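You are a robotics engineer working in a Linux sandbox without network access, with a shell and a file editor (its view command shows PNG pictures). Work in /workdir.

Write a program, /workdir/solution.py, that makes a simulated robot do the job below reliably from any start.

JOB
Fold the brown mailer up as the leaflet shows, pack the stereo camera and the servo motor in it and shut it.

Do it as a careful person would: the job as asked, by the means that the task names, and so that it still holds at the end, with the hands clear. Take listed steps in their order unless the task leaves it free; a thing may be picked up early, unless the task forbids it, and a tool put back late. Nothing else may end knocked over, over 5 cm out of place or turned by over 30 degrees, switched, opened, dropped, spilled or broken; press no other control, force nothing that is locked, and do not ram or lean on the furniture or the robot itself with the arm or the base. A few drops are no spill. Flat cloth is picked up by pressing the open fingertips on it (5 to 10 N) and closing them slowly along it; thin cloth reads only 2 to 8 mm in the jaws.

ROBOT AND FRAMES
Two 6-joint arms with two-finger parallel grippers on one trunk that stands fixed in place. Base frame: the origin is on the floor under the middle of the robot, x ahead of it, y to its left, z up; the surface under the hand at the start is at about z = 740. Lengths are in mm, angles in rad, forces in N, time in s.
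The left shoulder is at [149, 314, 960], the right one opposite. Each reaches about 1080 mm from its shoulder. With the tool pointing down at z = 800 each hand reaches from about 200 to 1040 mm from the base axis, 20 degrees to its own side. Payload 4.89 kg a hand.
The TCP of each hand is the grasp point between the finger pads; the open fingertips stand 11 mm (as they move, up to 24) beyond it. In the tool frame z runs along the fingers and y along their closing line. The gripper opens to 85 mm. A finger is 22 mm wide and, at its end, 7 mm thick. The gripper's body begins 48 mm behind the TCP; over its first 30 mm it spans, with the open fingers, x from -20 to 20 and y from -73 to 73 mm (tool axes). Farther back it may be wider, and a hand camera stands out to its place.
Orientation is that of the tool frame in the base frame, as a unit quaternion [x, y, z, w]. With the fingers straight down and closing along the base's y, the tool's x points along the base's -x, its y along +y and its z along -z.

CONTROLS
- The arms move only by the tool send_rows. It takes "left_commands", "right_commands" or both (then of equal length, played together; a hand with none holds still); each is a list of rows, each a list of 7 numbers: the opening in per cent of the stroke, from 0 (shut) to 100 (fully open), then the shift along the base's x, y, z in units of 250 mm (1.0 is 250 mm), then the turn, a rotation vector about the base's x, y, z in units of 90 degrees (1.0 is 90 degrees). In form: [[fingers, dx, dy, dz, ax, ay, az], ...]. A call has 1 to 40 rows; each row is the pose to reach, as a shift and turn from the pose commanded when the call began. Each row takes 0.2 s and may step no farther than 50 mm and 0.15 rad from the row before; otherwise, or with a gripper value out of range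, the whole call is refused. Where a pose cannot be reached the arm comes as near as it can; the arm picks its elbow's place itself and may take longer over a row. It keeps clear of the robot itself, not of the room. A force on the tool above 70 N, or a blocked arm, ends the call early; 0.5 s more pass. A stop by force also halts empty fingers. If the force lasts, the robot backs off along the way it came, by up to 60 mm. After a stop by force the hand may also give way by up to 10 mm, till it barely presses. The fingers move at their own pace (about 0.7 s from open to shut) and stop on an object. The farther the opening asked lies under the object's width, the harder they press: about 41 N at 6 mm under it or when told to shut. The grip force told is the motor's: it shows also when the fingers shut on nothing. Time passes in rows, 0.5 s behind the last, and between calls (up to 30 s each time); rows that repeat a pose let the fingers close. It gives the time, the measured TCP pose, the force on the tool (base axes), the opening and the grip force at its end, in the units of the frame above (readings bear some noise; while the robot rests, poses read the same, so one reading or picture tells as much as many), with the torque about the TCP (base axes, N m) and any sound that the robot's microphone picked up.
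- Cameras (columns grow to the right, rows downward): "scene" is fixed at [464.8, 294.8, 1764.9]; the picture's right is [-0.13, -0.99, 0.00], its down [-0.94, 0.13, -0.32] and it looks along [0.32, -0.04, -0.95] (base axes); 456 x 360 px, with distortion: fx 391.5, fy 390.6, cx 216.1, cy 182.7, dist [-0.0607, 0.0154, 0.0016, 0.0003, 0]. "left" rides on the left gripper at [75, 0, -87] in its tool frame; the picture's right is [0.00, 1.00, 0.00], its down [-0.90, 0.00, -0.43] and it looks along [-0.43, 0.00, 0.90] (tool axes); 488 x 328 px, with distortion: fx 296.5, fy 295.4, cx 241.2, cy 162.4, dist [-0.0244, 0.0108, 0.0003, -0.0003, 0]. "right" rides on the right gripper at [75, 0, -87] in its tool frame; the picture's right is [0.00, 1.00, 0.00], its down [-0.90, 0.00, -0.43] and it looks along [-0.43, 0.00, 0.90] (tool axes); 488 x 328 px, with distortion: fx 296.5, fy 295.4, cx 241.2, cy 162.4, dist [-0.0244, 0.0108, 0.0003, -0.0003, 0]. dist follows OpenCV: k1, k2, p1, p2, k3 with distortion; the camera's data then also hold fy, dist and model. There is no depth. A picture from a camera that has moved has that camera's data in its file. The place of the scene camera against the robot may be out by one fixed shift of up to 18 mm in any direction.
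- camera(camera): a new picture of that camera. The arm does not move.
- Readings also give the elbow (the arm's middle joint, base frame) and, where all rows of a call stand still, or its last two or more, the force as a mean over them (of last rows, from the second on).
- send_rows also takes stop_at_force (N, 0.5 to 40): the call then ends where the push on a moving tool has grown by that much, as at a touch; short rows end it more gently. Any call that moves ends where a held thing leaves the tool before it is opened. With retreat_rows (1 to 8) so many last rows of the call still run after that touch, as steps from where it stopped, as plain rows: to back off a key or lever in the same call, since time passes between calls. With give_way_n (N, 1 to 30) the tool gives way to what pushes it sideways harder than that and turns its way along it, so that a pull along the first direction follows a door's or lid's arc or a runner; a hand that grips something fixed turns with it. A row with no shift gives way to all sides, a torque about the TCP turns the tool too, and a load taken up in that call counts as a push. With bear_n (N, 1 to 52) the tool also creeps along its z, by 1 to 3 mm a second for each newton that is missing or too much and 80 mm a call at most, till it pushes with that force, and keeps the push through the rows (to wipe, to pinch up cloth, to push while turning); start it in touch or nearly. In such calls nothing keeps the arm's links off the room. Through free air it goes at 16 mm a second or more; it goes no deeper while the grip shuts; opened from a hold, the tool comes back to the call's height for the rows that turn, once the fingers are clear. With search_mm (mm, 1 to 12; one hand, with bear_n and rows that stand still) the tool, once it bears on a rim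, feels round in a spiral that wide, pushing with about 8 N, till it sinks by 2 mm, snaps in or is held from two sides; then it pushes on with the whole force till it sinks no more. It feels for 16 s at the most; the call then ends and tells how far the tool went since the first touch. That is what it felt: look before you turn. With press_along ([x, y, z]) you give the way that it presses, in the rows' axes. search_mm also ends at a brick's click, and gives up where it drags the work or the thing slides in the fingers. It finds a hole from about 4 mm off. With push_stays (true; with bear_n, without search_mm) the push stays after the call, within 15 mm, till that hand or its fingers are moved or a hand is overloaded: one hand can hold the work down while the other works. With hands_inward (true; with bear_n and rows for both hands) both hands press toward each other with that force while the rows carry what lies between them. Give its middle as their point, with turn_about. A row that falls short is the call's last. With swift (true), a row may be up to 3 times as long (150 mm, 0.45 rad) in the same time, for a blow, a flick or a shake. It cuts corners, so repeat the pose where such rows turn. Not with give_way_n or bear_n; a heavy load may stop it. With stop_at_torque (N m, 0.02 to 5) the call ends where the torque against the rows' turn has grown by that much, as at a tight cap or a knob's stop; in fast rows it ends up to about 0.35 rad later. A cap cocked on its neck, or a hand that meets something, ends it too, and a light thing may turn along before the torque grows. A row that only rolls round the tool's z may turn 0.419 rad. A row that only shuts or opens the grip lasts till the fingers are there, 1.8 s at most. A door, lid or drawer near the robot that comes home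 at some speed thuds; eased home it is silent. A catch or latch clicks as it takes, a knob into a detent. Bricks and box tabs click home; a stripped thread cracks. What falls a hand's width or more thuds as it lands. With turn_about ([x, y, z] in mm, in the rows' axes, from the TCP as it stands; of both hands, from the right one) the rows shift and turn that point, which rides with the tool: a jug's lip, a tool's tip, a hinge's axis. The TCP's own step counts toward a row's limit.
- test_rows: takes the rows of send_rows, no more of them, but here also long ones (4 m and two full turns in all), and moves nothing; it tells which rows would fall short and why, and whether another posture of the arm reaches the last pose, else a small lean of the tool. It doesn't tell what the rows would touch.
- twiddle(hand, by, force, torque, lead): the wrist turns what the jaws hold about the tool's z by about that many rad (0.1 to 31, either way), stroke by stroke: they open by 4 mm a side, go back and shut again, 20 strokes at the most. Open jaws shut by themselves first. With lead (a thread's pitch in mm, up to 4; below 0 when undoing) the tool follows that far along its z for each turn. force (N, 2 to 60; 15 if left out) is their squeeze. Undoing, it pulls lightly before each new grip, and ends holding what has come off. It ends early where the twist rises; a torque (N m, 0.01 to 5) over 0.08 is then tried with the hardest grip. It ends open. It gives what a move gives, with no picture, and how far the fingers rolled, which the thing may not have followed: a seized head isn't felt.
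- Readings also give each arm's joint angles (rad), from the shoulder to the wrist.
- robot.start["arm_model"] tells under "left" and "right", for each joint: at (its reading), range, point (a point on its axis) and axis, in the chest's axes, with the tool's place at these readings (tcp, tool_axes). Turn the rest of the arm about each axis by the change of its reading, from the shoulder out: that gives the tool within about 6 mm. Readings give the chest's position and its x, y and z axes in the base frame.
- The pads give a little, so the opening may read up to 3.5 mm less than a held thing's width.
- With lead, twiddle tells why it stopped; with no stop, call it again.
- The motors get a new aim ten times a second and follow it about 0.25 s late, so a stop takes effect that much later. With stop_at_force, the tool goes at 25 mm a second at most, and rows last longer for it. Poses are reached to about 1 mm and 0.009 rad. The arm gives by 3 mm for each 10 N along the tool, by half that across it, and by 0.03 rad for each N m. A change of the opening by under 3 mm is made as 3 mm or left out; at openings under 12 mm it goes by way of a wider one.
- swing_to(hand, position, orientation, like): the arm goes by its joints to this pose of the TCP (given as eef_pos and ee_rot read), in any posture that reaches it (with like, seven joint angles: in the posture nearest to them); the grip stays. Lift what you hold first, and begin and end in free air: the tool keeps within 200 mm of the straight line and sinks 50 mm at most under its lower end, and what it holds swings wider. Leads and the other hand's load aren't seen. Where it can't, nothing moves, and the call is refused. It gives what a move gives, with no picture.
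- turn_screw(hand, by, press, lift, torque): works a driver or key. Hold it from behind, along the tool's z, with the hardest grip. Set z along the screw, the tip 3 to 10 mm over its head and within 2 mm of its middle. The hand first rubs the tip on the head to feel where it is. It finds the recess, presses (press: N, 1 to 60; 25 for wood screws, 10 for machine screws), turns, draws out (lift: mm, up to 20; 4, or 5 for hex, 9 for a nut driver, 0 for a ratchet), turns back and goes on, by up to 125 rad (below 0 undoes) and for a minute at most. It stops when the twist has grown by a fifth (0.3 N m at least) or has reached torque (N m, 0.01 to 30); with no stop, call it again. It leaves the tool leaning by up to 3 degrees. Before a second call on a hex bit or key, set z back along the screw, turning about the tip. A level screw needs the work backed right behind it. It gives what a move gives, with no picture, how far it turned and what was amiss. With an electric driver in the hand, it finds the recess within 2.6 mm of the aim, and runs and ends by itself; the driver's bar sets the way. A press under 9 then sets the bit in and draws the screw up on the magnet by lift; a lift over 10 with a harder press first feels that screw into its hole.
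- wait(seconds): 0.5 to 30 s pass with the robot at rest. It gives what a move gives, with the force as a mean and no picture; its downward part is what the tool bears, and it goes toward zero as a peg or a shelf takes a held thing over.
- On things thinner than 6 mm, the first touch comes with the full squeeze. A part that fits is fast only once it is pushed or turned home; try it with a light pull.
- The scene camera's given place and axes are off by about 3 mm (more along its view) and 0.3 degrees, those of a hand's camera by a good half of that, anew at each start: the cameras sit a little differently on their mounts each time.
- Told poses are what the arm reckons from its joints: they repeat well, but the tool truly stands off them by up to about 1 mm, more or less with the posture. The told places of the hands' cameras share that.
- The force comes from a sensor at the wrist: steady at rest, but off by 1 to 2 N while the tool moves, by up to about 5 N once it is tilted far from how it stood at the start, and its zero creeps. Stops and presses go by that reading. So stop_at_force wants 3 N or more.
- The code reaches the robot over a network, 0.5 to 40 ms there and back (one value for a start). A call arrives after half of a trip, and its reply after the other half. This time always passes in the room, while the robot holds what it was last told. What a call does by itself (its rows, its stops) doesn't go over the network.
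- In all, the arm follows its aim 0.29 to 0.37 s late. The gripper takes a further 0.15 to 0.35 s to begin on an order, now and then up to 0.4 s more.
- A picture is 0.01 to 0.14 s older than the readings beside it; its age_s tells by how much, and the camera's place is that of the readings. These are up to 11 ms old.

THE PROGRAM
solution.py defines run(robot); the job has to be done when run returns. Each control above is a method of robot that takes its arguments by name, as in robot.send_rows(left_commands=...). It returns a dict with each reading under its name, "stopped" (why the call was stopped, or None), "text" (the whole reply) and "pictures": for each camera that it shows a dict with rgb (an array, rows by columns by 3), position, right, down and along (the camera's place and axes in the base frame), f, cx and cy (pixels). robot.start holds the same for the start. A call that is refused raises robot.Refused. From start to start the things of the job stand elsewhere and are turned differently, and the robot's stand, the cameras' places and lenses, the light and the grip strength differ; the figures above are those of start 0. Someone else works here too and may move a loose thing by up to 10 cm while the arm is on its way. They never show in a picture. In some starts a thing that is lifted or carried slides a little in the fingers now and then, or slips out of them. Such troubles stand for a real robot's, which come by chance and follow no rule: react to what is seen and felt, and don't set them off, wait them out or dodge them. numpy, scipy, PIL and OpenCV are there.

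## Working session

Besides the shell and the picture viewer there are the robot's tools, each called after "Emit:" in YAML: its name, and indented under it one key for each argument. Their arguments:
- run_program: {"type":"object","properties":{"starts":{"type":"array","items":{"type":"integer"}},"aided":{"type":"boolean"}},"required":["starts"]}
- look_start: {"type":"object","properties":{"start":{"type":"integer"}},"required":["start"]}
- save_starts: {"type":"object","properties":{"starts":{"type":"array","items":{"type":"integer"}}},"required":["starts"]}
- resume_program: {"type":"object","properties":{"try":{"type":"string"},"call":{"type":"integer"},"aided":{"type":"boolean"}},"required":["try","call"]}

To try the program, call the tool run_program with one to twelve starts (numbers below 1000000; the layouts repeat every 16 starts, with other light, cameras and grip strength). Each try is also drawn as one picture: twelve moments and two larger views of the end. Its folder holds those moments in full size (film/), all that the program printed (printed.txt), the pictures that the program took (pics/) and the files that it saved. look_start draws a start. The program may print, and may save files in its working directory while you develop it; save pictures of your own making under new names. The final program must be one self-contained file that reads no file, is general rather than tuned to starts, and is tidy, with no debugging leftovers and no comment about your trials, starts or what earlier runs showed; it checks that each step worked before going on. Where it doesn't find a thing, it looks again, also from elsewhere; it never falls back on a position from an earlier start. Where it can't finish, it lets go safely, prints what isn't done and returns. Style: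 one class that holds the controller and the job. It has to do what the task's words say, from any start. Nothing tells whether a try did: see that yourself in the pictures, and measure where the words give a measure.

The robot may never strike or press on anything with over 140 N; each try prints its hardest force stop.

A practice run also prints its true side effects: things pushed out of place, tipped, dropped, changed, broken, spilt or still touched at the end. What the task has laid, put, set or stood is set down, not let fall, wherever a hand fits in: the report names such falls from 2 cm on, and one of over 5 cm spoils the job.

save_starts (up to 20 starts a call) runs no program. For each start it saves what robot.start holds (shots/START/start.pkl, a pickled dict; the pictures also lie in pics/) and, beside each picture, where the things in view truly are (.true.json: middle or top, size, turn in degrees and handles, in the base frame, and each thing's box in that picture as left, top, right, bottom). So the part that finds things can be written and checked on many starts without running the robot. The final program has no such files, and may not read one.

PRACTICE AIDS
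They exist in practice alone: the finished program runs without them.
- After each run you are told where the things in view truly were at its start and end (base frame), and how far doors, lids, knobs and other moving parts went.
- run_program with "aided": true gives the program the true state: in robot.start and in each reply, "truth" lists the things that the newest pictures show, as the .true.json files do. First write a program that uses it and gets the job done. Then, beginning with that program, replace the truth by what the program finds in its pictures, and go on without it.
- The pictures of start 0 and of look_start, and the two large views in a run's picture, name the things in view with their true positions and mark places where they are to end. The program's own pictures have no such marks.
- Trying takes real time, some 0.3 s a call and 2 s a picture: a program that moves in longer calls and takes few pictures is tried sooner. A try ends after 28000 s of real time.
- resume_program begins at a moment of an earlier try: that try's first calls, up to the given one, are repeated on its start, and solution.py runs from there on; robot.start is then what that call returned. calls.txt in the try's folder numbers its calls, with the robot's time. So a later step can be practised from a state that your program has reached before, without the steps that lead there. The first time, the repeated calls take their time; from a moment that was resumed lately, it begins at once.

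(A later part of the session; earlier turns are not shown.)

Emit:
resume_program:
  try: "083_start20152"
  call: 175
  aided: true

```text
start 20152: the program ran to its end; ended at 500 s after 54 calls; force stops 0; side effects: parts mailer left front ear is still touched; parts mailer left back ear is still touched; picture: runs/084_start20152/film.png
truly, at the start (base frame, mm): brown mailer middle [763.0, 148.0, 741.0], turned 178.0 degrees; stereo camera middle [1068.0, 134.0, 750.0], turned 20.0 degrees; brown mailer inside top [763.0, 144.0, 743.0], turned 178.0 degrees; servo motor middle [489.0, 71.0, 749.0], turned -160.0 degrees; mailer leaflet middle [751.0, -245.0, 873.0], turned -174.0 degrees; brown mailer tuck flap middle [753.0, -95.0, 741.0], turned to -0.0 degrees (shut 90.0, open 0.0); brown mailer right lid wing middle [658.0, -14.0, 741.0], turned to 0.0 degrees (shut 90.0, open 0.0); brown mailer right front ear middle [658.0, 234.0, 741.0], turned to -0.0 degrees (shut 90.0, open 0.0); brown mailer lid middle [756.0, -17.0, 741.0], turned to -0.0 degrees (shut 90.0, open 0.0); wiring chart middle [790.0, -466.0, 880.0], turned 0.0 degrees; brown mailer left lid wing middle [855.0, -22.0, 741.0], turned to 0.0 degrees (shut 90.0, open 0.0); brown mailer front wall middle [766.0, 231.0, 741.0], turned to 0.0 degrees (shut 90.0, open 0.0); brown mailer right inner wall middle [580.0, 155.0, 741.0], turned to 0.0 degrees (shut 90.0, open 0.0); brown mailer right wall top middle [612.0, 154.0, 741.0], turned to 0.0 degrees (shut 90.0, open 0.0); brown mailer right back ear middle [651.0, 70.0, 741.0], turned to 0.0 degrees (shut 90.0, open 0.0); brown mailer right outer wall middle [645.0, 153.0, 741.0], turned to -0.0 degrees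 (shut 90.0, open 0.0)
truly, at the end (base frame, mm): brown mailer middle [416.0, 10.0, 741.0], turned -88.0 degrees; stereo camera middle [1068.0, 134.0, 750.0], turned 20.0 degrees; brown mailer inside top [420.0, 10.0, 743.0], turned -88.0 degrees; servo motor middle [240.0, -20.0, 749.0], turned 90.0 degrees; brown mailer right outer wall middle [419.0, -78.0, 771.0], turned to 89.5 degrees (shut 90.0, open 0.0); brown mailer right inner wall middle [418.0, -71.0, 771.0], turned to 85.8 degrees (shut 90.0, open 0.0); brown mailer right wall top middle [418.0, -75.0, 800.0], turned to 93.5 degrees (shut 90.0, open 0.0); brown mailer right front ear middle [387.0, -76.0, 771.0], turned to 89.4 degrees (shut 90.0, open 0.0); brown mailer left back ear middle [445.0, 98.0, 771.0], turned to 85.5 degrees (shut 90.0, open 0.0); brown mailer left front ear middle [382.0, 98.0, 771.0], turned to 81.5 degrees (shut 90.0, open 0.0); brown mailer left outer wall middle [413.0, 122.0, 760.0], turned to 38.2 degrees (shut 90.0, open 0.0); brown mailer left wall top middle [412.0, 148.0, 780.0], turned to 0.4 degrees (shut 90.0, open 0.0); brown mailer left inner wall middle [412.0, 162.0, 809.0], turned to 28.3 degrees (shut 90.0, open 0.0); brown mailer left lid wing middle [473.0, 110.0, 853.0], turned to -0.9 degrees (shut 90.0, open 0.0); brown mailer right lid wing middle [479.0, -87.0, 853.0], turned to -1.4 degrees (shut 90.0, open 0.0); brown mailer back wall middle [471.0, 12.0, 771.0], turned to 87.4 degrees (shut 90.0, open 0.0)
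truly, parts that move: brown mailer tuck flap turns from 90 (shut) to 0 (open) degrees: -0 at the start, -0 to -0 on the way, 0 at the end; brown mailer right lid wing turns from 90 (shut) to 0 (open) degrees: 0 at the start, -2.2 to 0.1 on the way, -1.4 at the end; brown mailer right front ear turns from 90 (shut) to 0 (open) degrees: -0 at the start, -0 to 139 on the way, 89.4 at the end; brown mailer lid turns from 90 (shut) to 0 (open) degrees: -0 at the start, -9.1 to 0.2 on the way, -9.1 at the end; brown mailer left lid wing turns from 90 (shut) to 0 (open) degrees: 0 at the start, -0.9 to 0.6 on the way, -0.9 at the end; brown mailer front wall turns from 90 (shut) to 0 (open) degrees: 0 at the start, 0 to 123 on the way, 92.5 at the end; brown mailer right inner wall turns from 90 (shut) to 0 (open) degrees: 0 at the start, 0 to 137.7 on the way, 85.8 at the end; brown mailer right wall top turns from 90 (shut) to 0 (open) degrees: 0 at the start, -2.3 to 94.6 on the way, 93.5 at the end
```

```bash
cd /workdir && cut -c1-200 runs/084_start20152/log.txt
```

```text
== lock_right_wall call 175 t 435
  fit180 steady l 0.80/140 moved [-2.4 -1.6  2.7] err [-0.6 -0.9  0.1]  |
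  fit182 right_walls l 0.91/103 moved [0.6 0.9 0.1] err [ 0.1 -0.1  0.2]  |
  fit187 right_walls l 0.98/79 moved [0.5 0.8 0.2] err [-0.5 -0.2 -0.6]  |rbe87
  fit190 roll_side r 0.67/137 moved [-0.1  0.8  0. ] err [-0.6  0.5 -0.5] b87/92 l-2/-9 |l-9
  P rolled rbe 89.9 rfe 89.9 ri 124.5 ro 90.4 rt 48.0 L[-0. -0.  4.] g17.6/0 R[2. 1. 7.] g14.4/5 off [-0.6 -0.2  2.2] [ 0.3  0.2 -0.1]
  P squeezed rbe 89.9 rfe 89.9 ri 121.5 ro 90.5 rt 58.0 L[-0. -0.  4.] g17.6/0 R[-2.  0.  4.] g9.2/20 off [-1.9 -0.3  1.9] [0.1 0.1 0.3]
  P eased rbe 89.9 rfe 89.9 ri 119.7 ro 90.4 rt 59.8 L[-0. -0.  4.] g17.6/0 R[-3.  0.  5.] g9.2/5 off [-1.6 -0.1  1.5] [0.1 0.2 0.4]
  P w 3 rbe 90.0 rfe 90.0 ri 119.1 ro 90.4 rt 60.5 L[-0. -0.  4.] g17.2/0 R[-0.  2. 12.] g9.2/8 off [-1.4 -0.4  4.5] [0.5 0.3 0.2]
  P w -3 b 86.0 rbe 89.6 rfe 89.6 ri 112.0 ro 90.0 rt 68.0 L[-0. -0.  4.] g17.2/0 R[ 2. -2. 22.] g9.2/8 off [-1.6 -0.2  8.4] [0.3 0.3 0.1]
   [209] heard: click, click
  P w -7 b 86.9 rbe 89.5 rfe 89.5 ri 97.3 ro 89.6 rt 83.1 L[-0.  0.  2.] g17.2/0 R[ 3.  0. 28.] g9.6/8 off [-1.5 -0.5 10.3] [-0.2  0.3 -0.2]
  P w -10 b 87.0 rbe 89.5 rfe 89.4 ri 94.1 ro 89.6 rt 86.4 L[-0.  0.  2.] g17.2/0 R[ 1. -1. 37.] g9.6/8 off [-1.6 -0.7 12.5] [-0.8  0.4 -0.1]
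  P w -13 b 87.0 rbe 89.4 rfe 89.4 ri 91.1 ro 89.6 rt 89.3 L[-0.  0.  2.] g17.2/0 R[ 1.  0. 42.] g9.6/8 off [-1.6 -0.8 15. ] [-1.   0.3 -0.3]
  P w -16 b 87.1 rbe 89.4 rfe 89.4 ri 87.8 ro 89.6 rt 92.6 L[-0.  0.  2.] g17.2/0 R[ 1.  0. 50.] g9.6/8 off [-1.6 -0.7 17.4] [-1.2  0.4 -0.1]
  P w -19 b 87.1 rbe 89.5 rfe 89.4 ri 86.1 ro 89.6 rt 94.4 L[1. 0. 2.] g17.2/0 R[ 1.  1. 59.] g9.6/8 off [-1.7 -0.9 20. ] [-1.6  0.4 -0.2]
  P opened b 87.4 rbe 89.5 rfe 89.5 ri 85.9 ro 89.7 rt 94.6 L[ 0. -0.  2.] g17.2/0 R[ 1. -1. 55.] g20.8/0 off [-2.  -1.4 20. ] [-1.7  0.8  0. ]
  P up rbe 89.4 rfe 89.4 ri 85.8 ro 89.5 rt 93.5 L[ 0. -0.  3.] g17.2/0 R[ 1. -0.  2.] g20.8/0 off [-0.8  0.1  0.7] [-0.1  0.2  0.2]
== end call 229 t 500
```

```bash
cd /workdir && wc -l src/*.py && cat src/e_fold.py
```

```text
  183 src/a_head.py
  183 src/b_motion.py
  283 src/c_see.py
  127 src/d_bring.py
  330 src/e_fold.py
  171 src/f_pack.py
   93 src/g_shut.py
  100 src/h_job.py
 1470 total
    # ------------------------------------------------------------------ folding

    def pinch(self, hand, pose, to=0, gap=34, via=(), standoff=70):
        """Comes up along the fingers and shuts them on the card, or to the gap `to` as a loose fork."""
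        self.travel(hand, pose @ shift(-standoff * W), gap, via)
        self.move({hand: [(pose, gap)]}, step=15)
        self.move({hand: [(pose, part) for part in np.linspace(gap, to, 5)[1:]] + [(pose, to)] * 3})

    def holds_card(self, hand):
        return 1.5 < self.now[hand + "_finger_gap"] < 5

    def bend(self, hand, name, grasp, *stages, press=0.0, hold=0):
        """Carries a panel in the fingers so that the creases go through the given angles."""
        way = []
        for stage in stages:
            count = int(np.ceil(max(abs(angle - self.folds[key]) for key, angle in stage.items()) / 6)) or 1
            start = dict(self.folds)
            for part in np.arange(1, count + 1) / count:
                self.folds.update({key: start[key] + part * (angle - start[key]) for key, angle in stage.items()})
                way.append((shift(-press * W) @ self.panel(name) @ grasp, self.gap[hand]))
        self.move({hand: way + way[-1:] * hold})

    def let_go(self, hand, gap=26, distance=80):
        self.grip(hand, gap)
        self.back_off(hand, distance)

    def bear(self, hand, newtons, along=-W):
        """Sets the hand's place so that it pushes with this force and stays stiff."""
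        for _ in range(5):
            missing = newtons + (self.force(hand) - self.unloaded[hand]) @ along
            if abs(missing) < 0.5 + 0.2 * newtons:
                return
            self.move({hand: [(shift(np.clip(missing / 3.5, -3, 3) * along) @ self.tips(hand), self.gap[hand])] * 2})

    def steady(self, hand):
        """Card can slide in the jaws.  So the other hand bears down anew, and this one measures the mailer again."""
        s = SIDE[hand]
        if not self.holds_card(OTHER[hand]):
            raise RuntimeError("the front wall has slipped away")
        self.bear(OTHER[hand], 9)
        self.travel(hand, self.box @ frame((s * 115, -35, 190), (-s * sin(25), 0, -cos(25)), -V), self.gap[hand], self.detour(hand))
        if not self.sight(self.picture(hand), 6):
            self.find_mailer(hand)
        if self.folds["back"]:
            self.folds["back"] = self.seen.get("back", self.folds["back"])

    def tip_up(self, hand, name, camera, angle=55, depth=13, via=()):
        """Starts a flat flap with one hand: one fingertip bears on the crease, the other pad carries the edge up."""
        crease, out, length = flap(name)
        axis, heel = np.cross(out, W), crease - 1.5 * out + HALF_CARD * W
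        span = length + 1.5 - FINGER

        def straddle(fold, height, slack):
            flat = frame(heel + (FINGER + (span + max(slack, 0)) / 2) * out, -W, camera)
            return self.box @ shift(height * W) @ spin(axis, 0.97 * fold - 2, heel) @ flat, span + slack

        for height in (70, 160):
            self.travel(hand, *straddle(0, height, 7), via)
            if self.started(hand, name, 2) and self.folds[name] >= STARTED:
                return True
            if self.seen or self.holds_card(OTHER[hand]):
                break
        else:
            return False
        self.move({hand: [straddle(0, 40, 7), straddle(0, 4, 7)]}, step=15)
        self.move({hand: [straddle(0, -depth, 7)] * 2}, step=4)
        self.move({hand: [straddle(0, -depth, slack) for slack in np.repeat((3.5, 0, -3.5, -9), 4)]})
        arc = [straddle(fold, -depth, -9) for fold in (2, 4, 7, *np.linspace(10, angle, 12))]
        self.move({hand: arc + arc[-1:] * 10})
        self.move({hand: [straddle(fold, -depth, -9) for fold in np.linspace(angle, 24, 6)[1:]]
                   + [straddle(24, -7, 0), straddle(24, -2, 0), straddle(24, 2, 9), straddle(24, 5, 9), straddle(24, 65, 9)]})
        self.folds[name] = 0.34 * angle
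        return True

    def started(self, hand, name, play):
        """Looks whether a flap stands high enough for a finger to get under it."""
        shot, thought = self.picture(hand), self.folds[name]
        for self.folds[name] in (thought, 20, 40, 3):
            if self.sight(shot, play):
                break
        angle = self.seen.get(name, thought)
        self.folds[name] = angle if angle > 7 else 0.0
        return angle > 7

    def scoop(self, hand, name, camera):
        """Slides the lower finger under a started flap of the loose blank and pinches it by its edge."""
        crease, out, length = flap(name)
        up, inward = cos(43) * out + sin(43) * W, cos(43) * W - sin(43) * out

        def jaws(ahead, height, gap):
            edge = crease + length * (cos(self.folds[name]) * out + sin(self.folds[name]) * W)
            return self.box @ frame(edge - ahead * out + height * W - 11 * up + (gap / 2 - 1.5) * inward, -up, camera), gap

        self.travel(hand, *jaws(-25, 60, 24))
        if not self.started(hand, name, 3) or not self.seen:
            return None
        self.move({hand: [jaws(-25, 60, 24), jaws(-25, 0, 24), jaws(0, -1, 24)]}, step=8)
        self.move({hand: [jaws(0, 3, 24), jaws(0, 7, 17), jaws(0, 11, 10)] + [jaws(0, 14, 0)] * 4})
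        self.box = self.box @ shift(length * (cos(self.folds[name]) - cos(43)) * out)
        self.folds[name] = 43
        grasp = frame(crease + (length - 11) * out, -out, camera)
        self.bend(hand, name, grasp, {name: 43})
        if self.holds_card(hand):
            return grasp
        self.let_go(hand)
        self.folds[name] = 25
        return None

    def shovel(self, hand, name, camera, grasp):
        """With the mailer held, the lower finger slides under a started flap and lifts it into the jaws."""
        crease, out, length = flap(name)
        inward = cos(52) * W - sin(52) * out

        def lower_tip(distance, height):
            tip = crease + distance * out + height * W
            return self.box @ frame(tip + 20 * inward, -(cos(52) * out + sin(52) * W), camera), 40

        self.travel(hand, *lower_tip(length + 18, 55), self.detour(hand) if "inner" in name else ())
        if not self.started(hand, name, 2):
            return False
        low, self.folds[name] = max(4.5, length * sin(self.folds[name]) - 13), 55
        goal, normal = self.panel(name) @ grasp, self.panel(name)[:3, 2]
        self.move({hand: [lower_tip(length + 13, low), lower_tip(length - 14, low), lower_tip(22, 17),
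                          (shift(18.5 * normal) @ goal, 40)]}, step=8)
        self.move({hand: [(shift((gap - 3) / 2 * normal) @ goal, gap) for gap in (33, 26, 19, 12)] + [(goal, 0)] * 4})
        if self.holds_card(hand):
            return True
        self.let_go(hand)
        self.folds[name] = 0.0
        return False

    def take_flap(self, hand, name, camera, grasp, start):
        """Gets a flap of the held mailer into the jaws; `start` raises it off the table where it lies flat."""
        for _ in range(4):
            if self.folds[name] < STARTED:
                start()
            if self.shovel(hand, name, camera, grasp):
                return
        raise RuntimeError(f"the {name} panel won't come up")

    def front_grasp(self, u, slant=0.0, camera=U, up=27):
        return frame((u, -54 - up, 0), (-sin(slant), cos(slant), 0), camera)

    def ear_grasp(self, side, wall, slant, out, up):
        s, t = SIDE[side], 1 if wall == "back" else -1
        return frame((s * (85 + out), t * (54 + up), 0), (-s * sin(slant), -t * cos(slant), 0), s * t * U)

    def hold_grasp(self, hand):
        return self.front_grasp(42 * SIDE[hand], 25 * SIDE[hand], SIDE[hand] * U)

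    def hold_front(self, hand):
        """Takes over the front wall from the other hand.  Bearing on the table with it holds the mailer still."""
        for _ in range(3):
            self.steady(hand)
            self.pinch(hand, shift(-1 * W) @ self.panel("front") @ self.hold_grasp(hand), via=self.detour(hand), standoff=60)
            if self.holds_card(hand):
                self.let_go(OTHER[hand])
                self.bear(hand, 9)
                return
            self.let_go(hand, 34)
        raise RuntimeError("the front wall can't be taken over")

    def detour(self, hand, v=None):
        here = apply(np.linalg.inv(self.box), self.tips(hand)[:3, 3])
        return [apply(self.box, (SIDE[hand] * max(abs(here[0]), 130), here[1] if v is None else v, max(here[2], 125)))]

    def pin_base(self):
        """The right hand presses the loose blank down, in line with the push that will start the front wall."""
        pin = frame((flap("front")[0][0], 42, HALF_CARD), (-0.35, -0.42, -0.84), U + 0.6 * V)
        self.travel("right", shift(70 * W) @ self.box @ pin, 0, self.detour("right"))
        if not self.sight(self.picture("right"), 2):
            return False
        self.move({"right": [(shift(4 * W) @ self.box @ pin, 0)]}, step=15)
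        self.move({"right": [(shift(-3 * W) @ self.box @ pin, 0)] * 2}, step=3)
        self.push_down("right", 20)
        return True

    def start_front_wall(self):
        """A pad slides along the table, pushes on the front wall's edge and carries it up by friction."""
        crease, out, length = flap("front")

        def pad(fold, reach, height, offset=(0, 0, 0)):
            tip = crease + reach * (cos(fold) * out + sin(fold) * W) + (height - min(fold / 3.5, 8)) * W
            return shift(offset) @ self.box @ frame(tip + 24 * (sin(12) * W - cos(12) * out), -(sin(12) * out + cos(12) * W), -U), 48

        self.travel("left", *pad(0, length + 7, 70), self.detour("left"))
        self.sight(self.picture("left"), 2)
        self.move({"left": [pad(0, length + 7, 5)]}, step=15)
        self.move({"left": [pad(0, length + 7, -2.5)] * 2}, step=2.5)
        self.bear("left", 4)
        self.move({"left": [(shift(12 * self.box[:3, 1]) @ self.tips("left"), 48)] * 2}, step=2.5)
        self.bear("left", 10, self.box[:3, 1])
        felt = (self.tips("left") - pad(0, length - 5, -2)[0])[:3, 3]
        self.move({"left": [pad(fold, length - 5 + fold / 15, -1, felt) for fold in (2, 4, 7, *range(10, 56, 5), 55, 55, 55, 55)]
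                   + [pad(35, length + 1, 6), pad(25, length + 16, 12), pad(25, length + 20, 35)]})
        self.folds["front"] = 17

    def raise_front_wall(self):
        """Card springs back, so each crease is folded well past square and held there for a moment."""
        grasp, pin = self.hold_grasp("left"), self.tips("right")
        self.take_flap("left", "front", -U, grasp, self.start_front_wall)
        self.move({"right": [(shift(apply(self.box, (150, -30, 125)) - pin[:3, 3]) @ pin, 0)]})
        self.bend("left", "front", grasp, {"front": 128}, hold=12)
        self.bend("left", "front", grasp, {"front": 68})
        if not self.holds_card("left"):
            raise RuntimeError("the front wall has slipped away")

    def raise_back_wall(self, hand):
        """The back wall is raised by one of its ears."""
        ear = hand + " back ear"
        grasp = self.ear_grasp(hand, "back", 48, 20, 22)
        self.take_flap(hand, ear, -V, grasp, lambda: self.tip_up(hand, ear, -V, via=self.detour(hand)))
        self.bend(hand, ear, grasp, {"back": 30, ear: 42}, {"back": 72, ear: 2}, {"back": 128, ear: -2}, press=1, hold=12)
        self.bend(hand, ear, grasp, {"back": 52, ear: 18})
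        if not self.release_card(hand, 26):
            raise RuntimeError("the back wall has slipped away")
        self.folds["back"] = 51

    def release_card(self, hand, gap=20, distance=80):
        """Lets go of a panel, and tells whether it was still in the jaws."""
        if self.gap[hand]:
            self.grip(hand, 0)
        held = self.holds_card(hand)
        self.let_go(hand, gap, distance)
        return held

    def fold_ear(self, hand, wall):
        """The jaws take the ear as a loose fork.  At the back the hand comes in more upright than the wall
        leans and draws the ear toward it, which keeps the arm near the robot."""
        ear, lean = f"{hand} {wall} ear", self.folds[wall]
        grasp = self.ear_grasp(hand, wall, 42, 29, 27) if wall == "back" else self.ear_grasp(hand, wall, 0, 37, 34)
        for self.folds[ear] in (self.folds[ear], 30, 60):
            pose = self.panel(ear) @ grasp
            if wall == "back":
                self.folds.update({"back": 88, ear: max(16, self.folds[ear])})
                pose[:3, :3] = (self.panel(ear) @ grasp)[:3, :3]
                self.pinch(hand, shift(4 * self.box[:3, 1]) @ pose, 30, 44, self.detour(hand), standoff=45)
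            else:
                self.pinch(hand, pose, 20, 36, self.detour(hand), standoff=55)
            self.move({hand: [(self.panel(ear) @ grasp, gap) for gap in (13, 6, 6, 6)]})
            self.bend(hand, ear, grasp, {ear: 60, wall: min(72, self.folds[wall])}, {ear: 140, wall: lean}, hold=10)
            self.bend(hand, ear, grasp, {ear: 64})
            if self.release_card(hand):
                return
            self.steady(hand)
        raise RuntimeError(f"the {ear} won't fold in")

    def raise_side(self, hand):
        """Creases the inner wall, then stands the outer wall up by it."""
        s, inner, outer = SIDE[hand], hand + " inner", hand + " outer"
        grasp = frame((183 * s, 0, 0), -s * U, -V)
        self.take_flap(hand, inner, -V, grasp, lambda: self.tip_up(hand, inner, -V, 42, via=self.detour(hand)))
        self.bend(hand, inner, grasp, {outer: 15, inner: 78}, hold=5)
        self.bend(hand, inner, grasp, {outer: 50, inner: 30}, {outer: 89, inner: 15}, hold=10)
        self.bend(hand, inner, grasp, {outer: 42, inner: 30})
        if not self.release_card(hand, 20, 60):
            raise RuntimeError(f"the {hand} side wall has slipped away")
        self.folds.update({hand + " front ear": 75, hand + " back ear": 75})

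    def right_walls(self, hand):
        """The other hand stands the front wall up.  This one rights the back wall by the top of its ear and
        comes to rest on both ears of its side, which keeps both walls upright."""
        s, other = SIDE[hand], OTHER[hand]

        def on_ear(part, press):
            wall = self.folds["back"] + part * (90 - self.folds["back"])
            up, inward = cos(wall) * V + sin(wall) * W, cos(wall) * W - sin(wall) * V
            corner = 54 * V + 47.3 * up + 38 * inward + s * (98 - 9 * part) * U + press * (0.48 * -inward - 0.88 * up)
            tilt, gap = 14 * part - 10, 18 if part > 0.45 else 0
            ahead = -cos(tilt) * V - sin(tilt) * W
            return self.box @ frame(corner + (FINGER + gap / 2) * ahead, sin(tilt) * V - cos(tilt) * W, s * U), gap

        self.bend(other, "front", np.linalg.inv(self.panel("front")) @ self.tips(other), {"front": 92})
        self.folds.update({side + " front ear": 84 for side in HANDS})
        for _ in range(3):
            self.steady(hand)
            self.travel(hand, shift(60 * W) @ on_ear(0, 0)[0], 0, self.detour(hand))
            self.sight(self.picture(hand), 2)
            self.move({hand: [on_ear(0, -4)]}, step=12)
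            self.move({hand: [on_ear(0, 3)] + [on_ear(part, 4) for part in np.linspace(0, 1, 15)]
                       + [(shift(-3 * s * self.box[:3, 0]) @ on_ear(1, 4)[0], 18)] * 2}, step=5)
            self.push_down(hand, 15)
            self.grip(other, 26)
            self.folds.update({"front": 84, "back": 84, hand + " back ear": 86})
            if self.sight(self.picture(hand), 3) and min(self.seen.get(wall, 0) for wall in ("front", "back")) > 82:
                self.folds.update({"front": 90, "back": 90, hand + " back ear": 88, hand + " front ear": 88})
                return self.back_off(other, 80)
            self.grip(other, 0)
            self.back_off(hand, 70)
            self.folds.update({"front": 91, "back": 62, hand + " back ear": 75})
        raise RuntimeError("the front and back walls don't stay upright")

    def astride(self, hand, u, w, gap, tilt=38, lean=0):
        """The jaws across a side wall, with the lowest corner of the inner pad at u and w."""
        s = SIDE[hand]
        along = spin(U, tilt)[:3, :3] @ (-s * sin(lean) * U - cos(lean) * W)
        corner = np.array([s * u, 0.8 * (tilt - 8), w + 11 * sin(tilt)])
        return self.box @ frame(corner + gap / 2 * (s * cos(lean) * U - sin(lean) * W), along, -V), gap

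    def roll_side(self, hand):
        """Pushes the inner wall over the top and down into the mailer.  If the other hand bears on the ears, it
        eases off on the way: the side wall's top won't pass between end walls that lean inward."""
        other = OTHER[hand]
        self.travel(hand, *self.astride(hand, 216, 104, 0, 8, 45), self.detour(hand))
        self.sight(self.picture(hand), 2)
        self.move({hand: [self.astride(hand, u, w, gap, 8, lean) for u, w, gap, lean in (
            (216, 44, 0, 45), (190, 36, 0, 45), (160, 55, 0, 45), (130, 77, 0, 42), (110, 86, 0, 37),
            (88, 97, 0, 32), (66, 93, 0, 20), (56, 83, 20, 8), (54, 79, 38, 4))]}, step=8)
        self.move({hand: [self.astride(hand, *place) for place in (
            (52, 75, 54, 10), (49, 55, 54, 20), (50, 43, 48, 27), (52, 29, 41, 34), (55, 20, 37), (58, 15, 33))]}, 5, 4)
        if other in self.pushing:
            height = 5.5 + 0.3 * (self.force(other) - self.unloaded[other])[2]
            self.move({other: [(shift(height * W) @ self.tips(other), self.gap[other])] * 4})
        self.move({hand: [self.astride(hand, u, 15 - (u - 60) / 5, 87 - u) for u in (60, 63, 66, 69, 72, 75)]})

    def seat_tabs(self, hand):
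        """A light pinch keeps the tabs over their slots while the palm presses the wall's top down until both
        click.  The hand ends up holding the mailer by this wall."""
        clicks = self.clicks
        for deep in (-13, -16, -18):
            self.move({hand: [self.astride(hand, 85, 11, 0)] * 5})
            if not 7.5 < self.now[hand + "_finger_gap"] < 11.5:
                break
            self.move({hand: [self.astride(hand, 81.5, w, 7) for w in (11, 11, 11, 11, deep, deep)]
                       + [self.astride(hand, 74.5, deep, 21)] * 4 + [self.astride(hand, 74.5, 9, 21)]}, step=2.5)
            if self.clicks >= clicks + 2:
                self.move({hand: [self.astride(hand, 85, 9, 0)] * 5 + [self.astride(hand, 85, 6, 0)]})
                self.folds.update({f"{hand} {name}": 90 for name in ("front ear", "back ear", "outer", "top", "inner")})
                return
        raise RuntimeError(f"the tabs of the {hand} side wall aren't in their slots")
```

```bash
cd /workdir && cat src/b_motion.py && cat dev/s12.py dev/s13.py dev/build.py
```

```text
class MailerPacker:
    def __init__(self, robot):
        self.robot = robot
        self.now = dict(robot.start)
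        self.arms = robot.start["arm_model"]
        self.aim = {hand: self.measured(hand) for hand in HANDS}
        self.gap = {hand: min(OPEN, self.now[hand + "_finger_gap"]) for hand in HANDS}
        self.table = 740.0
        self.box = self.spot = shift(700, 0, self.table + HALF_CARD)
        self.folds = dict.fromkeys(CREASES, 0.0)
        self.clicks, self.pushing = 0, set()
        self.unloaded = {hand: self.force(hand) for hand in HANDS}
        self.items, self.packed, self.casts, self.maps, self.seen = {}, {}, {}, {}, {}
        self.mounts = {camera: np.zeros(6) for camera in (*HANDS, "scene")}

    # ------------------------------------------------------------------ arms

    def measured(self, hand):
        pose = shift(self.now[hand + "_eef_pos"])
        pose[:3, :3] = Rotation.from_quat(self.now[hand + "_ee_rot"]).as_matrix()
        return pose

    def tips(self, hand):
        return self.aim[hand] @ shift(tip_reach(self.gap[hand]) * W)

    def force(self, hand):
        return np.array(self.now[hand + "_force"], float)

    def chain(self, hand, joints):
        """The TCP's pose at these joint angles (rad), with a point on each joint's axis and the axes."""
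        arm = self.arms[hand]
        pose, points, axes = shift(self.now["chest position"]), [], []
        for k, angle in zip((0, 1, 3, 4, 5, 6), joints):
            point, axis = np.array(arm["point"][k]), np.array(arm["axis"][k])
            points.append(apply(pose, point))
            axes.append(pose[:3, :3] @ axis)
            pose = pose @ spin(axis, np.degrees(angle - arm["at"][k]), point)
        tool = frame(arm["tcp"], arm["tool_axes"][2], arm["tool_axes"][0])
        return pose @ tool, np.array(points), np.array(axes)

    def joints_for(self, hand, tcp):
        """Joint angles for a pose of the TCP in the arm's starting posture, or None where it is out of reach."""
        joints = np.delete(self.arms[hand]["at"], 2).astype(float)
        for _ in range(40):
            pose, points, axes = self.chain(hand, joints)
            z = pose[:3, 2]
            error = np.r_[(tcp[:3, 3] - pose[:3, 3]) / 300, np.cross(z, tcp[:3, 2])]
            if np.abs(error).max() < 1e-3:
                roll = turn_between(pose, tcp) @ axes[5]
                joints[5] = (joints[5] + roll + np.pi) % (2 * np.pi) - np.pi
                return joints
            slope = np.hstack([np.cross(axes, pose[:3, 3] - points) / 300, axes - np.outer(axes @ z, z)])[:5].T
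            step = np.linalg.solve(slope.T @ slope + 1e-4 * np.eye(5), slope.T @ error)
            joints[:5] += step * min(1, 0.35 / np.abs(step).max())
        return None

    def rows_for(self, hand, way, step, turn):
        """Cuts a list of (pose, gap) into short steps."""
        last, rows = self.tips(hand), []
        for pose, gap in way:
            move, rotation = pose[:3, 3] - last[:3, 3], turn_between(last, pose)
            swing = 24 * np.linalg.norm(rotation)
            count = int(np.ceil(max(np.linalg.norm(move) / step, (np.linalg.norm(move) + swing) / 36,
                                    np.degrees(np.linalg.norm(rotation)) / turn, 1) - 1e-6))
            for part in np.arange(1, count + 1) / count:
                row = shift(last[:3, 3] + part * move)
                row[:3, :3] = cv2.Rodrigues(part * rotation)[0] @ last[:3, :3]
                rows.append((row, gap))
            last = pose
        return rows

    def move(self, ways, step=36, turn=8, carrying=False, **options):
        """Plays a list of (pose, gap) for one or both hands.  Gives the reason of an early stop, or None.
        Card that moves in the jaws is reported as lost; that ends the move only if the hand is `carrying`."""
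        rows = {hand: self.rows_for(hand, way, step, turn) for hand, way in ways.items()}
        while any(rows.values()):
            count = min(40, max(map(len, rows.values())))
            parts = {hand: [(pose @ shift(-tip_reach(gap) * W), gap) for pose, gap in (way + way[-1:] * count)[:count]]
                     for hand, way in rows.items() if way}
            commands = {hand + "_commands": [
                [float(np.clip(100 * gap / OPEN, 0, 100))]
                + ((pose[:3, 3] - self.aim[hand][:3, 3]) / 250).tolist()
                + (turn_between(self.aim[hand], pose) / (np.pi / 2)).tolist() for pose, gap in part]
                for hand, part in parts.items()}
            self.now.update(self.robot.send_rows(**commands, **options))
            self.clicks += self.now["text"].count("click")
            stop, row = self.now["stopped"], re.search(r"stopped in row (\d+)", self.now["text"])
            done = min(count, int(row[1])) if stop and row else count
            for hand, part in parts.items():
                self.aim[hand], self.gap[hand] = part[done - 1]
            if stop:
                rows = {hand: rows[hand][min(done, len(rows[hand])) - 1:] if rows.get(hand) else [(self.tips(hand), self.gap[hand])]
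                        for hand in HANDS if hand in rows or hand not in self.pushing}
            else:
                rows = {hand: way[done:] for hand, way in rows.items()}
            for hand in HANDS:
                if stop or hand in parts and hand in self.pushing:
                    self.aim[hand] = self.measured(hand)
            self.pushing -= set(parts)
            if stop and (carrying or "left the tool" not in self.now["text"]):
                return stop
            rows = {hand: self.rows_for(hand, way, step, turn) for hand, way in rows.items()}
        return None

    def push_down(self, hand, newtons):
        """The hand keeps pushing down with this force until it is moved again."""
        self.move({hand: [(self.tips(hand), self.gap[hand])] * 8}, bear_n=float(newtons + self.unloaded[hand][2]),
                  press_along=[0, 0, -1], push_stays=True)
        self.pushing.add(hand)

    def grip(self, hand, gap):
        self.move({hand: [(self.tips(hand), gap)] * 4})

    def back_off(self, hand, distance, gap=None):
        self.move({hand: [(self.tips(hand) @ shift(-distance * W), self.gap[hand] if gap is None else gap)]})

    def route(self, hand, goal, gap, via=()):
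        """A way through free air over the points `via`; the hand turns as its joints allow."""
        start = self.tips(hand)
        first = np.delete(self.now[hand + "_joint angles"], 2)
        last = self.joints_for(hand, goal @ shift(-tip_reach(gap) * W))
        if last is None:
            raise RuntimeError(f"the {hand} hand can't reach its place")
        corners = np.array([start[:3, 3], *via, goal[:3, 3]])
        lengths = np.r_[0, np.cumsum(np.linalg.norm(np.diff(corners, axis=0), axis=1) + 1e-6)]
        count = int(max(lengths[-1] / 30, np.abs(last - first).max() / 0.1, 1)) + 1
        way = []
        for part in np.arange(1, count) / count:
            pose = self.chain(hand, first + part * (last - first))[0]
            pose[:3, 3] = [np.interp(part * lengths[-1], lengths, axis) for axis in corners.T]
            way.append((pose, gap))
        return way + [(goal, gap)]

    def travel(self, hand, goal, gap, via=()):
        """Goes to a pose in free air.  There the hand must stand where it is aimed, which sets the aim right."""
        if self.move({hand: self.route(hand, goal, gap, via)}):
            raise RuntimeError(f"the {hand} hand met something on its way")
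        off = np.linalg.inv(self.aim[hand]) @ self.measured(hand)
        astray = np.linalg.norm(off[:3, 3]) > 1.6 or np.linalg.norm(turn_between(off, np.eye(4))) > 0.02
        if astray and "out of reach" not in self.now["text"]:
            self.now.update(self.robot.wait(seconds=0.5))
            self.aim[hand] = self.measured(hand)
            self.move({hand: [(goal, gap)]})
        self.unloaded[hand] = self.force(hand)

    def fly(self, hand, goal, gap):
        """Up, across and down, well over the things that lie on the table."""
        ends = [self.tips(hand)[:3, 3], goal[:3, 3]]
        self.travel(hand, goal, gap, [(*end[:2], max(end[2], self.table + 130)) for end in ends])

    def park(self, *hands):
        """Takes the hands up and aside, out of the scene camera's view."""
        ways = {}
        for hand in hands:
            goal = frame((370, -490 * SIDE[hand], self.table + 350), -W, -U)
            ways[hand] = self.route(hand, goal, OPEN, [(*self.tips(hand)[:2, 3], max(self.tips(hand)[2, 3], self.table + 300))])
        self.move(ways)

    def hazards(self, hand, poses):
        """The hazard and the wrist's roll for poses that follow one another, as far as the arm can follow them."""
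        found = []
        for pose in poses:
            hazard = self.hazard(hand, pose)
            roll = self.joints_for(hand, pose @ shift(-18 * W))[5] if np.isfinite(hazard) else np.nan
            if np.isnan(roll) or found and abs(roll - found[-1][1]) > np.pi:
                break
            found.append((hazard, roll))
        return found

    def hazard(self, hand, tips):
        """What speaks against a pose of the hand: 0 where the arm reaches it easily and clear of tall things."""
        joints = self.joints_for(hand, tips @ shift(-18 * W))
        if joints is None or not 0.38 < joints[2] < 2.76 or joints[3] > 4.2 or abs(joints[5]) > 2.98:
            return np.inf
        points = self.chain(hand, joints)[1]
        gripper = apply(tips, [(0, 0, 0), (0, 50, -75), (0, -50, -75), (82, 0, -124), (0, 0, -160), (0, 0, -242)])
        body = np.vstack([gripper, points[3:5]])
        radius = np.array([20, 30, 30, 25, 50, 55, 65, 60])
        low = body[:, 2] - radius < self.table + 280
        cramped = 200 * max(0, joints[2] - 2.62) + max(0, 170 - points[3:5, 0].min())
        return np.sum(low * np.maximum(0, radius + 15 - self.room("tall", body))) + cramped

FILM = {}
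VERBOSE = ("lock_right_wall", "lock_left_wall")
LOOKS = ()
def script(b):
    plain, plain_move = b.travel, b.move
    def travel(hand, *a, **k):
        plain(hand, *a, **k)
        if traceback.extract_stack()[-2].name not in ('fly', 'tip_up'):
            b.picture(hand); b.told(traceback.extract_stack()[-2].name)
    def move(ways, *a, **k):
        r = plain_move(ways, *a, **k)
        b.robot.camera(camera=b.filming); b.told('%d %s' % (b.robot.n, ' '.join(str(apply(np.linalg.inv(b.box), b.tips(h)[:3, 3])) + ' g%.1f' % b.now[h + '_finger_gap'] for h in ways)))
        return r
    for step in b.steps():
        if b.stage(step.__name__):
            b.verbose = step.__name__ in VERBOSE
            if step.__name__ in LOOKS: b.travel = travel
            b.filming = FILM.get(step.__name__)
            if b.filming: b.move = move
            try: step()
            finally:
                b.__dict__.pop('travel', None); b.__dict__.pop('move', None)
def script(b):
    def peek(tag):
        f = {}
        for cam in ('left', 'right'):
            b.robot.camera(camera=cam); f.update({n[13:]: t['now'] for n, t in b.robot.seen.items() if n[13:] in TRUE})
        inv = np.linalg.inv(b.box) @ b.measured('right'); aim = np.linalg.inv(b.box) @ b.aim['right']
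        print('  P', tag, ' '.join('%s %.1f' % (SHORT[TRUE[k]], a) for k, a in sorted(f.items()) if k in ('right wall top', 'right inner wall', 'right outer wall', 'front wall', 'back wall', 'right front ear', 'right back ear')),
              *b.hands(HANDS), 'off', (inv - aim)[:3, 3], np.degrees(turn_between(aim, inv)))
    b.stage('lock_right_wall')
    hand = 'right'
    b.right_walls('left'); b.roll_side(hand); peek('rolled')
    b.move({hand: [b.astride(hand, 85, 11, 0)] * 5}); peek('squeezed')
    b.move({hand: [b.astride(hand, 81.5, 11, 7)] * 4}); peek('eased')
    for w in (3, -3, -7, -10, -13, -16, -19):
        b.move({hand: [b.astride(hand, 81.5, w, 7)] * 3}, step=2.5); peek('w %d' % w)
    b.move({hand: [b.astride(hand, 74.5, -19, 21)] * 4}); peek('opened')
    b.move({hand: [b.astride(hand, 74.5, 9, 21)] * 2}, step=2.5); peek('up')
#!/usr/bin/env python3
"""build.py                      -> final solution.py
   build.py script.py [run stage] [-stop]  -> dev solution.py"""
import sys, glob, pickle, base64
src = ''.join(open(f).read() for f in sorted(glob.glob('/workdir/src/*.py'))).rstrip() + '\n'
args = [a for a in sys.argv[1:] if not a.startswith('-')]; stop = [a[1:] for a in sys.argv[1:] if a.startswith('-')]
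if args:
    src += open('/workdir/dev/harness.py').read() + open(args[0]).read()
    state, resume = '', None
    if len(args) > 1:
        d = glob.glob('/workdir/runs/%03d_start%s' % (int(args[1].split('_')[0]), (args[1].split('_') + ['*'])[1]))[0]; resume = args[3] if len(args) > 3 else args[2]
        raw = open('%s/state_%s.pk' % (d, args[2]), 'rb').read(); state = base64.b64encode(raw).decode()
        print('resume try', d.split('/')[-1], 'call', pickle.loads(raw)[0])
    src += '\nSTATE = %r\nRESUME = %r\nSTOP = _STOP = %r\n' % (state, resume, stop[0] if stop else None)
compile(src, 'solution.py', 'exec')
open('/workdir/solution.py', 'w').write(src)
```

```bash
cd /workdir && python3 dev/build.py && cat src/a_head.py src/h_job.py
```

```text
"""Folds the brown mailer, packs the stereo camera and the servo motor in it and shuts it.

Lengths are in mm and angles in degrees unless said otherwise.  The mailer's frame has its origin in the
middle of the base panel, u to the mailer's right, v toward the lid and w up.  Points on the card are
given as they lie on the flat blank.  A hand's pose is that of the middle between its fingertips.
"""
import re

import cv2
import numpy as np
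from scipy.spatial.transform import Rotation

HANDS = ("left", "right")
SIDE = {"left": -1, "right": 1}
OTHER = {"left": "right", "right": "left"}
U, V, W = np.eye(3)
OPEN = 85.0
HALF_CARD = 1.5
FINGER = 6.5
STARTED = 11
SLIDE_POSES = 31
CAMERA, SERVO = "stereo camera", "servo motor"
ITEM_OUTLINES = {name: np.array([(x, y, 0), (-x, y, 0), (-x, -y, 0), (x, -y, 0)])
                 for name, x, y in ((CAMERA, 45, 17), (SERVO, 27, 22))}
SERVO_PLACE = np.array([25.0, -178, -HALF_CARD])
LOOKOUTS = ((420, 0), (800, 100), (850, 400))
MAP_CORNER, MAP_CELLS, MAP_CELL = np.array([100, -700]), (260, 340), 5


def sin(degrees):
    return np.sin(np.radians(degrees))


def cos(degrees):
    return np.cos(np.radians(degrees))


def unit(vector):
    return np.asarray(vector, float) / np.linalg.norm(vector)


def shift(*vector):
    pose = np.eye(4)
    pose[:3, 3] = np.ravel(vector)
    return pose


def spin(axis, degrees, about=(0, 0, 0)):
    pose = np.eye(4)
    pose[:3, :3] = cv2.Rodrigues(unit(axis) * np.radians(degrees))[0]
    pose[:3, 3] = about - pose[:3, :3] @ about
    return pose


def frame(origin, along, camera):
    """The hand's pose with the fingers pointing `along` and its camera on the side `camera`."""
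    z = unit(along)
    y = unit(np.cross(z, camera))
    pose = shift(origin)
    pose[:3, :3] = np.column_stack([np.cross(y, z), y, z])
    return pose


def apply(pose, points):
    return np.asarray(points, float) @ pose[:3, :3].T + pose[:3, 3]


def nudge(offset):
    """The pose for a small shift (the first three numbers) and a small turn in degrees (the last three)."""
    pose = shift(offset[:3])
    pose[:3, :3] = cv2.Rodrigues(np.radians(offset[3:6]))[0]
    return pose


def placed(x, y, z, yaw):
    return shift(x, y, z) @ spin(W, yaw)


def level(azimuth):
    return np.array([cos(azimuth), sin(azimuth), 0.0])


def heading(pose):
    return np.degrees(np.arctan2(pose[1, 0], pose[0, 0]))


def wrapped(degrees):
    return (degrees + 180) % 360 - 180


def turn_between(first, second):
    return Rotation.from_matrix(second[:3, :3] @ first[:3, :3].T).as_rotvec()


def tip_reach(gap):
    """How far the fingertips stand beyond the TCP: they swing forward as the gripper shuts."""
    return 11 + 57.15 * (np.sqrt(1 - (gap / 114.3 - 0.103) ** 2) - 0.767)


def hues(colours):
    """How much warmer than the table these colours are, and how light."""
    return np.log((colours[..., 0] + 1e-3) / (colours[..., 2] + 1e-3)), colours.mean(-1)


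def disc(radius):
    return cv2.getStructuringElement(cv2.MORPH_ELLIPSE, (2 * int(radius) + 1,) * 2)


def blobs(mask):
    return cv2.findContours(mask, cv2.RETR_EXTERNAL, cv2.CHAIN_APPROX_SIMPLE)[0]


def hull(mask):
    return cv2.fillConvexPoly(np.zeros_like(mask), cv2.convexHull(cv2.findNonZero(mask)), 1)


def trimmed(table, floor):
    """Glare makes the floor look like table.  A straight cut takes that off if more plain floor goes with it."""
    cells, best = np.nonzero(hull(table)), (200, [])
    for angle in range(360):
        depth = cells[0] * sin(angle) + cells[1] * cos(angle)
        depth = (depth - depth.min()).astype(int)
        gain = np.cumsum(np.bincount(depth, floor[cells].astype(int) - table[cells]))
        best = (gain.max(), depth <= gain.argmax()) if gain.max() > best[0] else best
    table = table.copy()
    table[cells[0][best[1]], cells[1][best[1]]] = 0
    return table


def creases():
    """For each panel of the blank: the panel it hangs on, a point on the crease and the crease's axis."""
    table = {"front": (None, -54 * V, -U), "back": (None, 54 * V, U),
             "lid": ("back", 113 * V, U), "tuck": ("lid", 217.5 * V, U)}
    for side, s in SIDE.items():
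        for name, parent, u in (("front ear", "front", 85), ("back ear", "back", 85), ("wing", "lid", 77),
                                ("outer", None, 88), ("top", side + " outer", 147), ("inner", side + " top", 154)):
            table[f"{side} {name}"] = (parent, s * u * U, -s * V)
    return table


def outlines():
    """For each panel of the blank (None is the base): the corners of its outline."""
    halves = {None: [(88, -54), (88, 54)], "back": [(85, 54), (85, 113)], "lid": [(77, 113), (77, 217.5)],
              "front": [(0, -102.5), (7, -105.5), (10, -112.5), (85, -112.5), (85, -54)],
              "tuck": [(73, 217.5), (73, 251), (71.5, 258.5), (67, 265), (60.5, 269), (53, 270.5)]}
    table = {name: half + [(-u, v) for u, v in half[::-1] if u] for name, half in halves.items()}
    ear = [(85, 56), (131, 56), (134.5, 59), (134.5, 95), (108, 109.5), (85, 111)]
    inner = [(154, 51), (211, 48), (211, 36), (213.5, 35), (213.5, 20), (211, 19)]
    right = {"front ear": [(u, -v) for u, v in ear], "back ear": ear,
             "wing": [(77, 116), (83, 116.5), (98, 126), (114, 141), (126.5, 160), (126.5, 194), (77, 211)],
             "outer": [(88, -55), (147, -55), (147, 55), (88, 55)], "top": [(147, -52), (154, -52), (154, 52), (147, 52)],
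             "inner": inner + [(u, -v) for u, v in inner[::-1]]}
    for side, s in SIDE.items():
        table.update({f"{side} {name}": [(s * u, v) for u, v in corners] for name, corners in right.items()})
    return {name: np.array([(u, v, 0.0) for u, v in corners]) for name, corners in table.items()}


def edge_marks(corners, spacing=6):
    """Points along an outline, away from its corners, and the outward direction at each."""
    points, outward = [], []
    ahead = np.roll(corners, -1, axis=0) - corners
    sense = np.sign(np.cross(corners, ahead)[:, 2].sum())
    for corner, edge in zip(corners, ahead):
        count = int(np.linalg.norm(edge) / spacing)
        points += [corner + (k + 0.5) / count * edge for k in range(count)]
        outward += [sense * np.cross(unit(edge), W)] * count
    return np.array(points), np.array(outward)


CREASES = creases()
OUTLINES = outlines()
RIM = np.vstack([edge_marks(corners, 18)[0].reshape(-1, 3) for corners in OUTLINES.values()] + list(OUTLINES.values()))
MARKS = {name: edge_marks(corners) for name, corners in OUTLINES.items()}


def flap(name):
    """Where a flap is best started: a point on its crease, the way to its edge and how far that is."""
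    if name == "front":
        return np.array([-42.0, -54, 0]), -V, 58.5
    side, kind = name.split(" ", 1)
    u, v, length = {"back ear": (85, 77, 49.5), "inner": (154, 0, 57), "wing": (77, 177, 49.5)}[kind]
    return np.array([SIDE[side] * u, v, 0.0]), SIDE[side] * U, length


    # ------------------------------------------------------------------ the job

    def fold_front_wall(self):
        for _ in range(4):
            self.bring_blank()
            self.park("left")
            if self.calibrate("right", 3) and self.pin_base():
                return self.raise_front_wall()
            self.park("right")
            self.find_mailer("left")
        raise RuntimeError("the blank doesn't stay in its place")

    def fold_back_wall(self):
        self.hold_front("right")
        self.raise_back_wall("left")

    def fold_left_ears(self):
        self.steady("left")
        self.fold_ear("left", "back")
        self.fold_ear("left", "front")

    def fold_right_ears(self):
        self.hold_front("left")
        self.fold_ear("right", "front")
        self.fold_ear("right", "back")

    def raise_side_walls(self):
        self.steady("right")
        self.raise_side("right")
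        self.hold_front("right")
        self.raise_side("left")

    def lock_right_wall(self):
        self.right_walls("left")
        self.roll_side("right")
        self.seat_tabs("right")

    def lock_left_wall(self):
        self.back_off("left", 80)
        self.roll_side("left")
        self.seat_tabs("left")
        for hand in HANDS:
            self.let_go(hand, 24, 90)

    def pack_camera(self):
        self.pack("left", CAMERA)

    def pack_servo(self):
        self.pack("right", SERVO)

    def fold_wings(self):
        self.park("right")
        self.press_side("left")
        self.fold_wing("right")
        self.press_side("right")
        self.back_off("left", 70)
        self.fold_wing("left")

    def shut(self):
        self.fold_tuck_flap("left")
        self.shut_lid("left")
        self.press_lid("left")
        self.back_off("right", 80)
        self.park("right")
        self.folds["lid"] = 87
        shot = self.look_down("left", apply(self.box, 15 * V), heading(self.box) + 125, 260)
        if not self.sight(shot, 2) or self.seen.get("lid", 90) < 80:
            raise RuntimeError("the lid doesn't stay shut")

    def steps(self):
        return (self.survey, self.clear_work_spot, self.bring_blank, self.fold_front_wall, self.fold_back_wall,
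                self.fold_left_ears, self.fold_right_ears, self.raise_side_walls, self.lock_right_wall, self.lock_left_wall,
                self.pack_camera, self.pack_servo, self.fold_wings, self.shut)

    def stand_back(self):
        """Sets down what a hand may still carry, lets go and takes both hands away."""
        for hand in HANDS:
            if self.now[hand + "_finger_gap"] > 14 and self.holds_item(hand):
                down = shift((self.table - self.tips(hand)[2, 3]) * W) @ self.tips(hand)
                self.move({hand: [(down, self.gap[hand])]}, step=5, stop_at_force=5)
            if self.tips(hand)[2, 3] < self.table + 230:
                self.let_go(hand, min(OPEN, self.now[hand + "_finger_gap"] + 16), 70)
        self.park(*HANDS)

    def work(self):
        steps = self.steps()
        for done, step in enumerate(steps):
            try:
                step()
            except Exception as trouble:
                print(f"Stopped, because {trouble}.  Not done:", ", ".join(rest.__name__.replace("_", " ") for rest in steps[done:]))
                break
        else:
            print("The mailer is folded, packed and shut.")
        self.stand_back()


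def run(robot):
    MailerPacker(robot).work()
```

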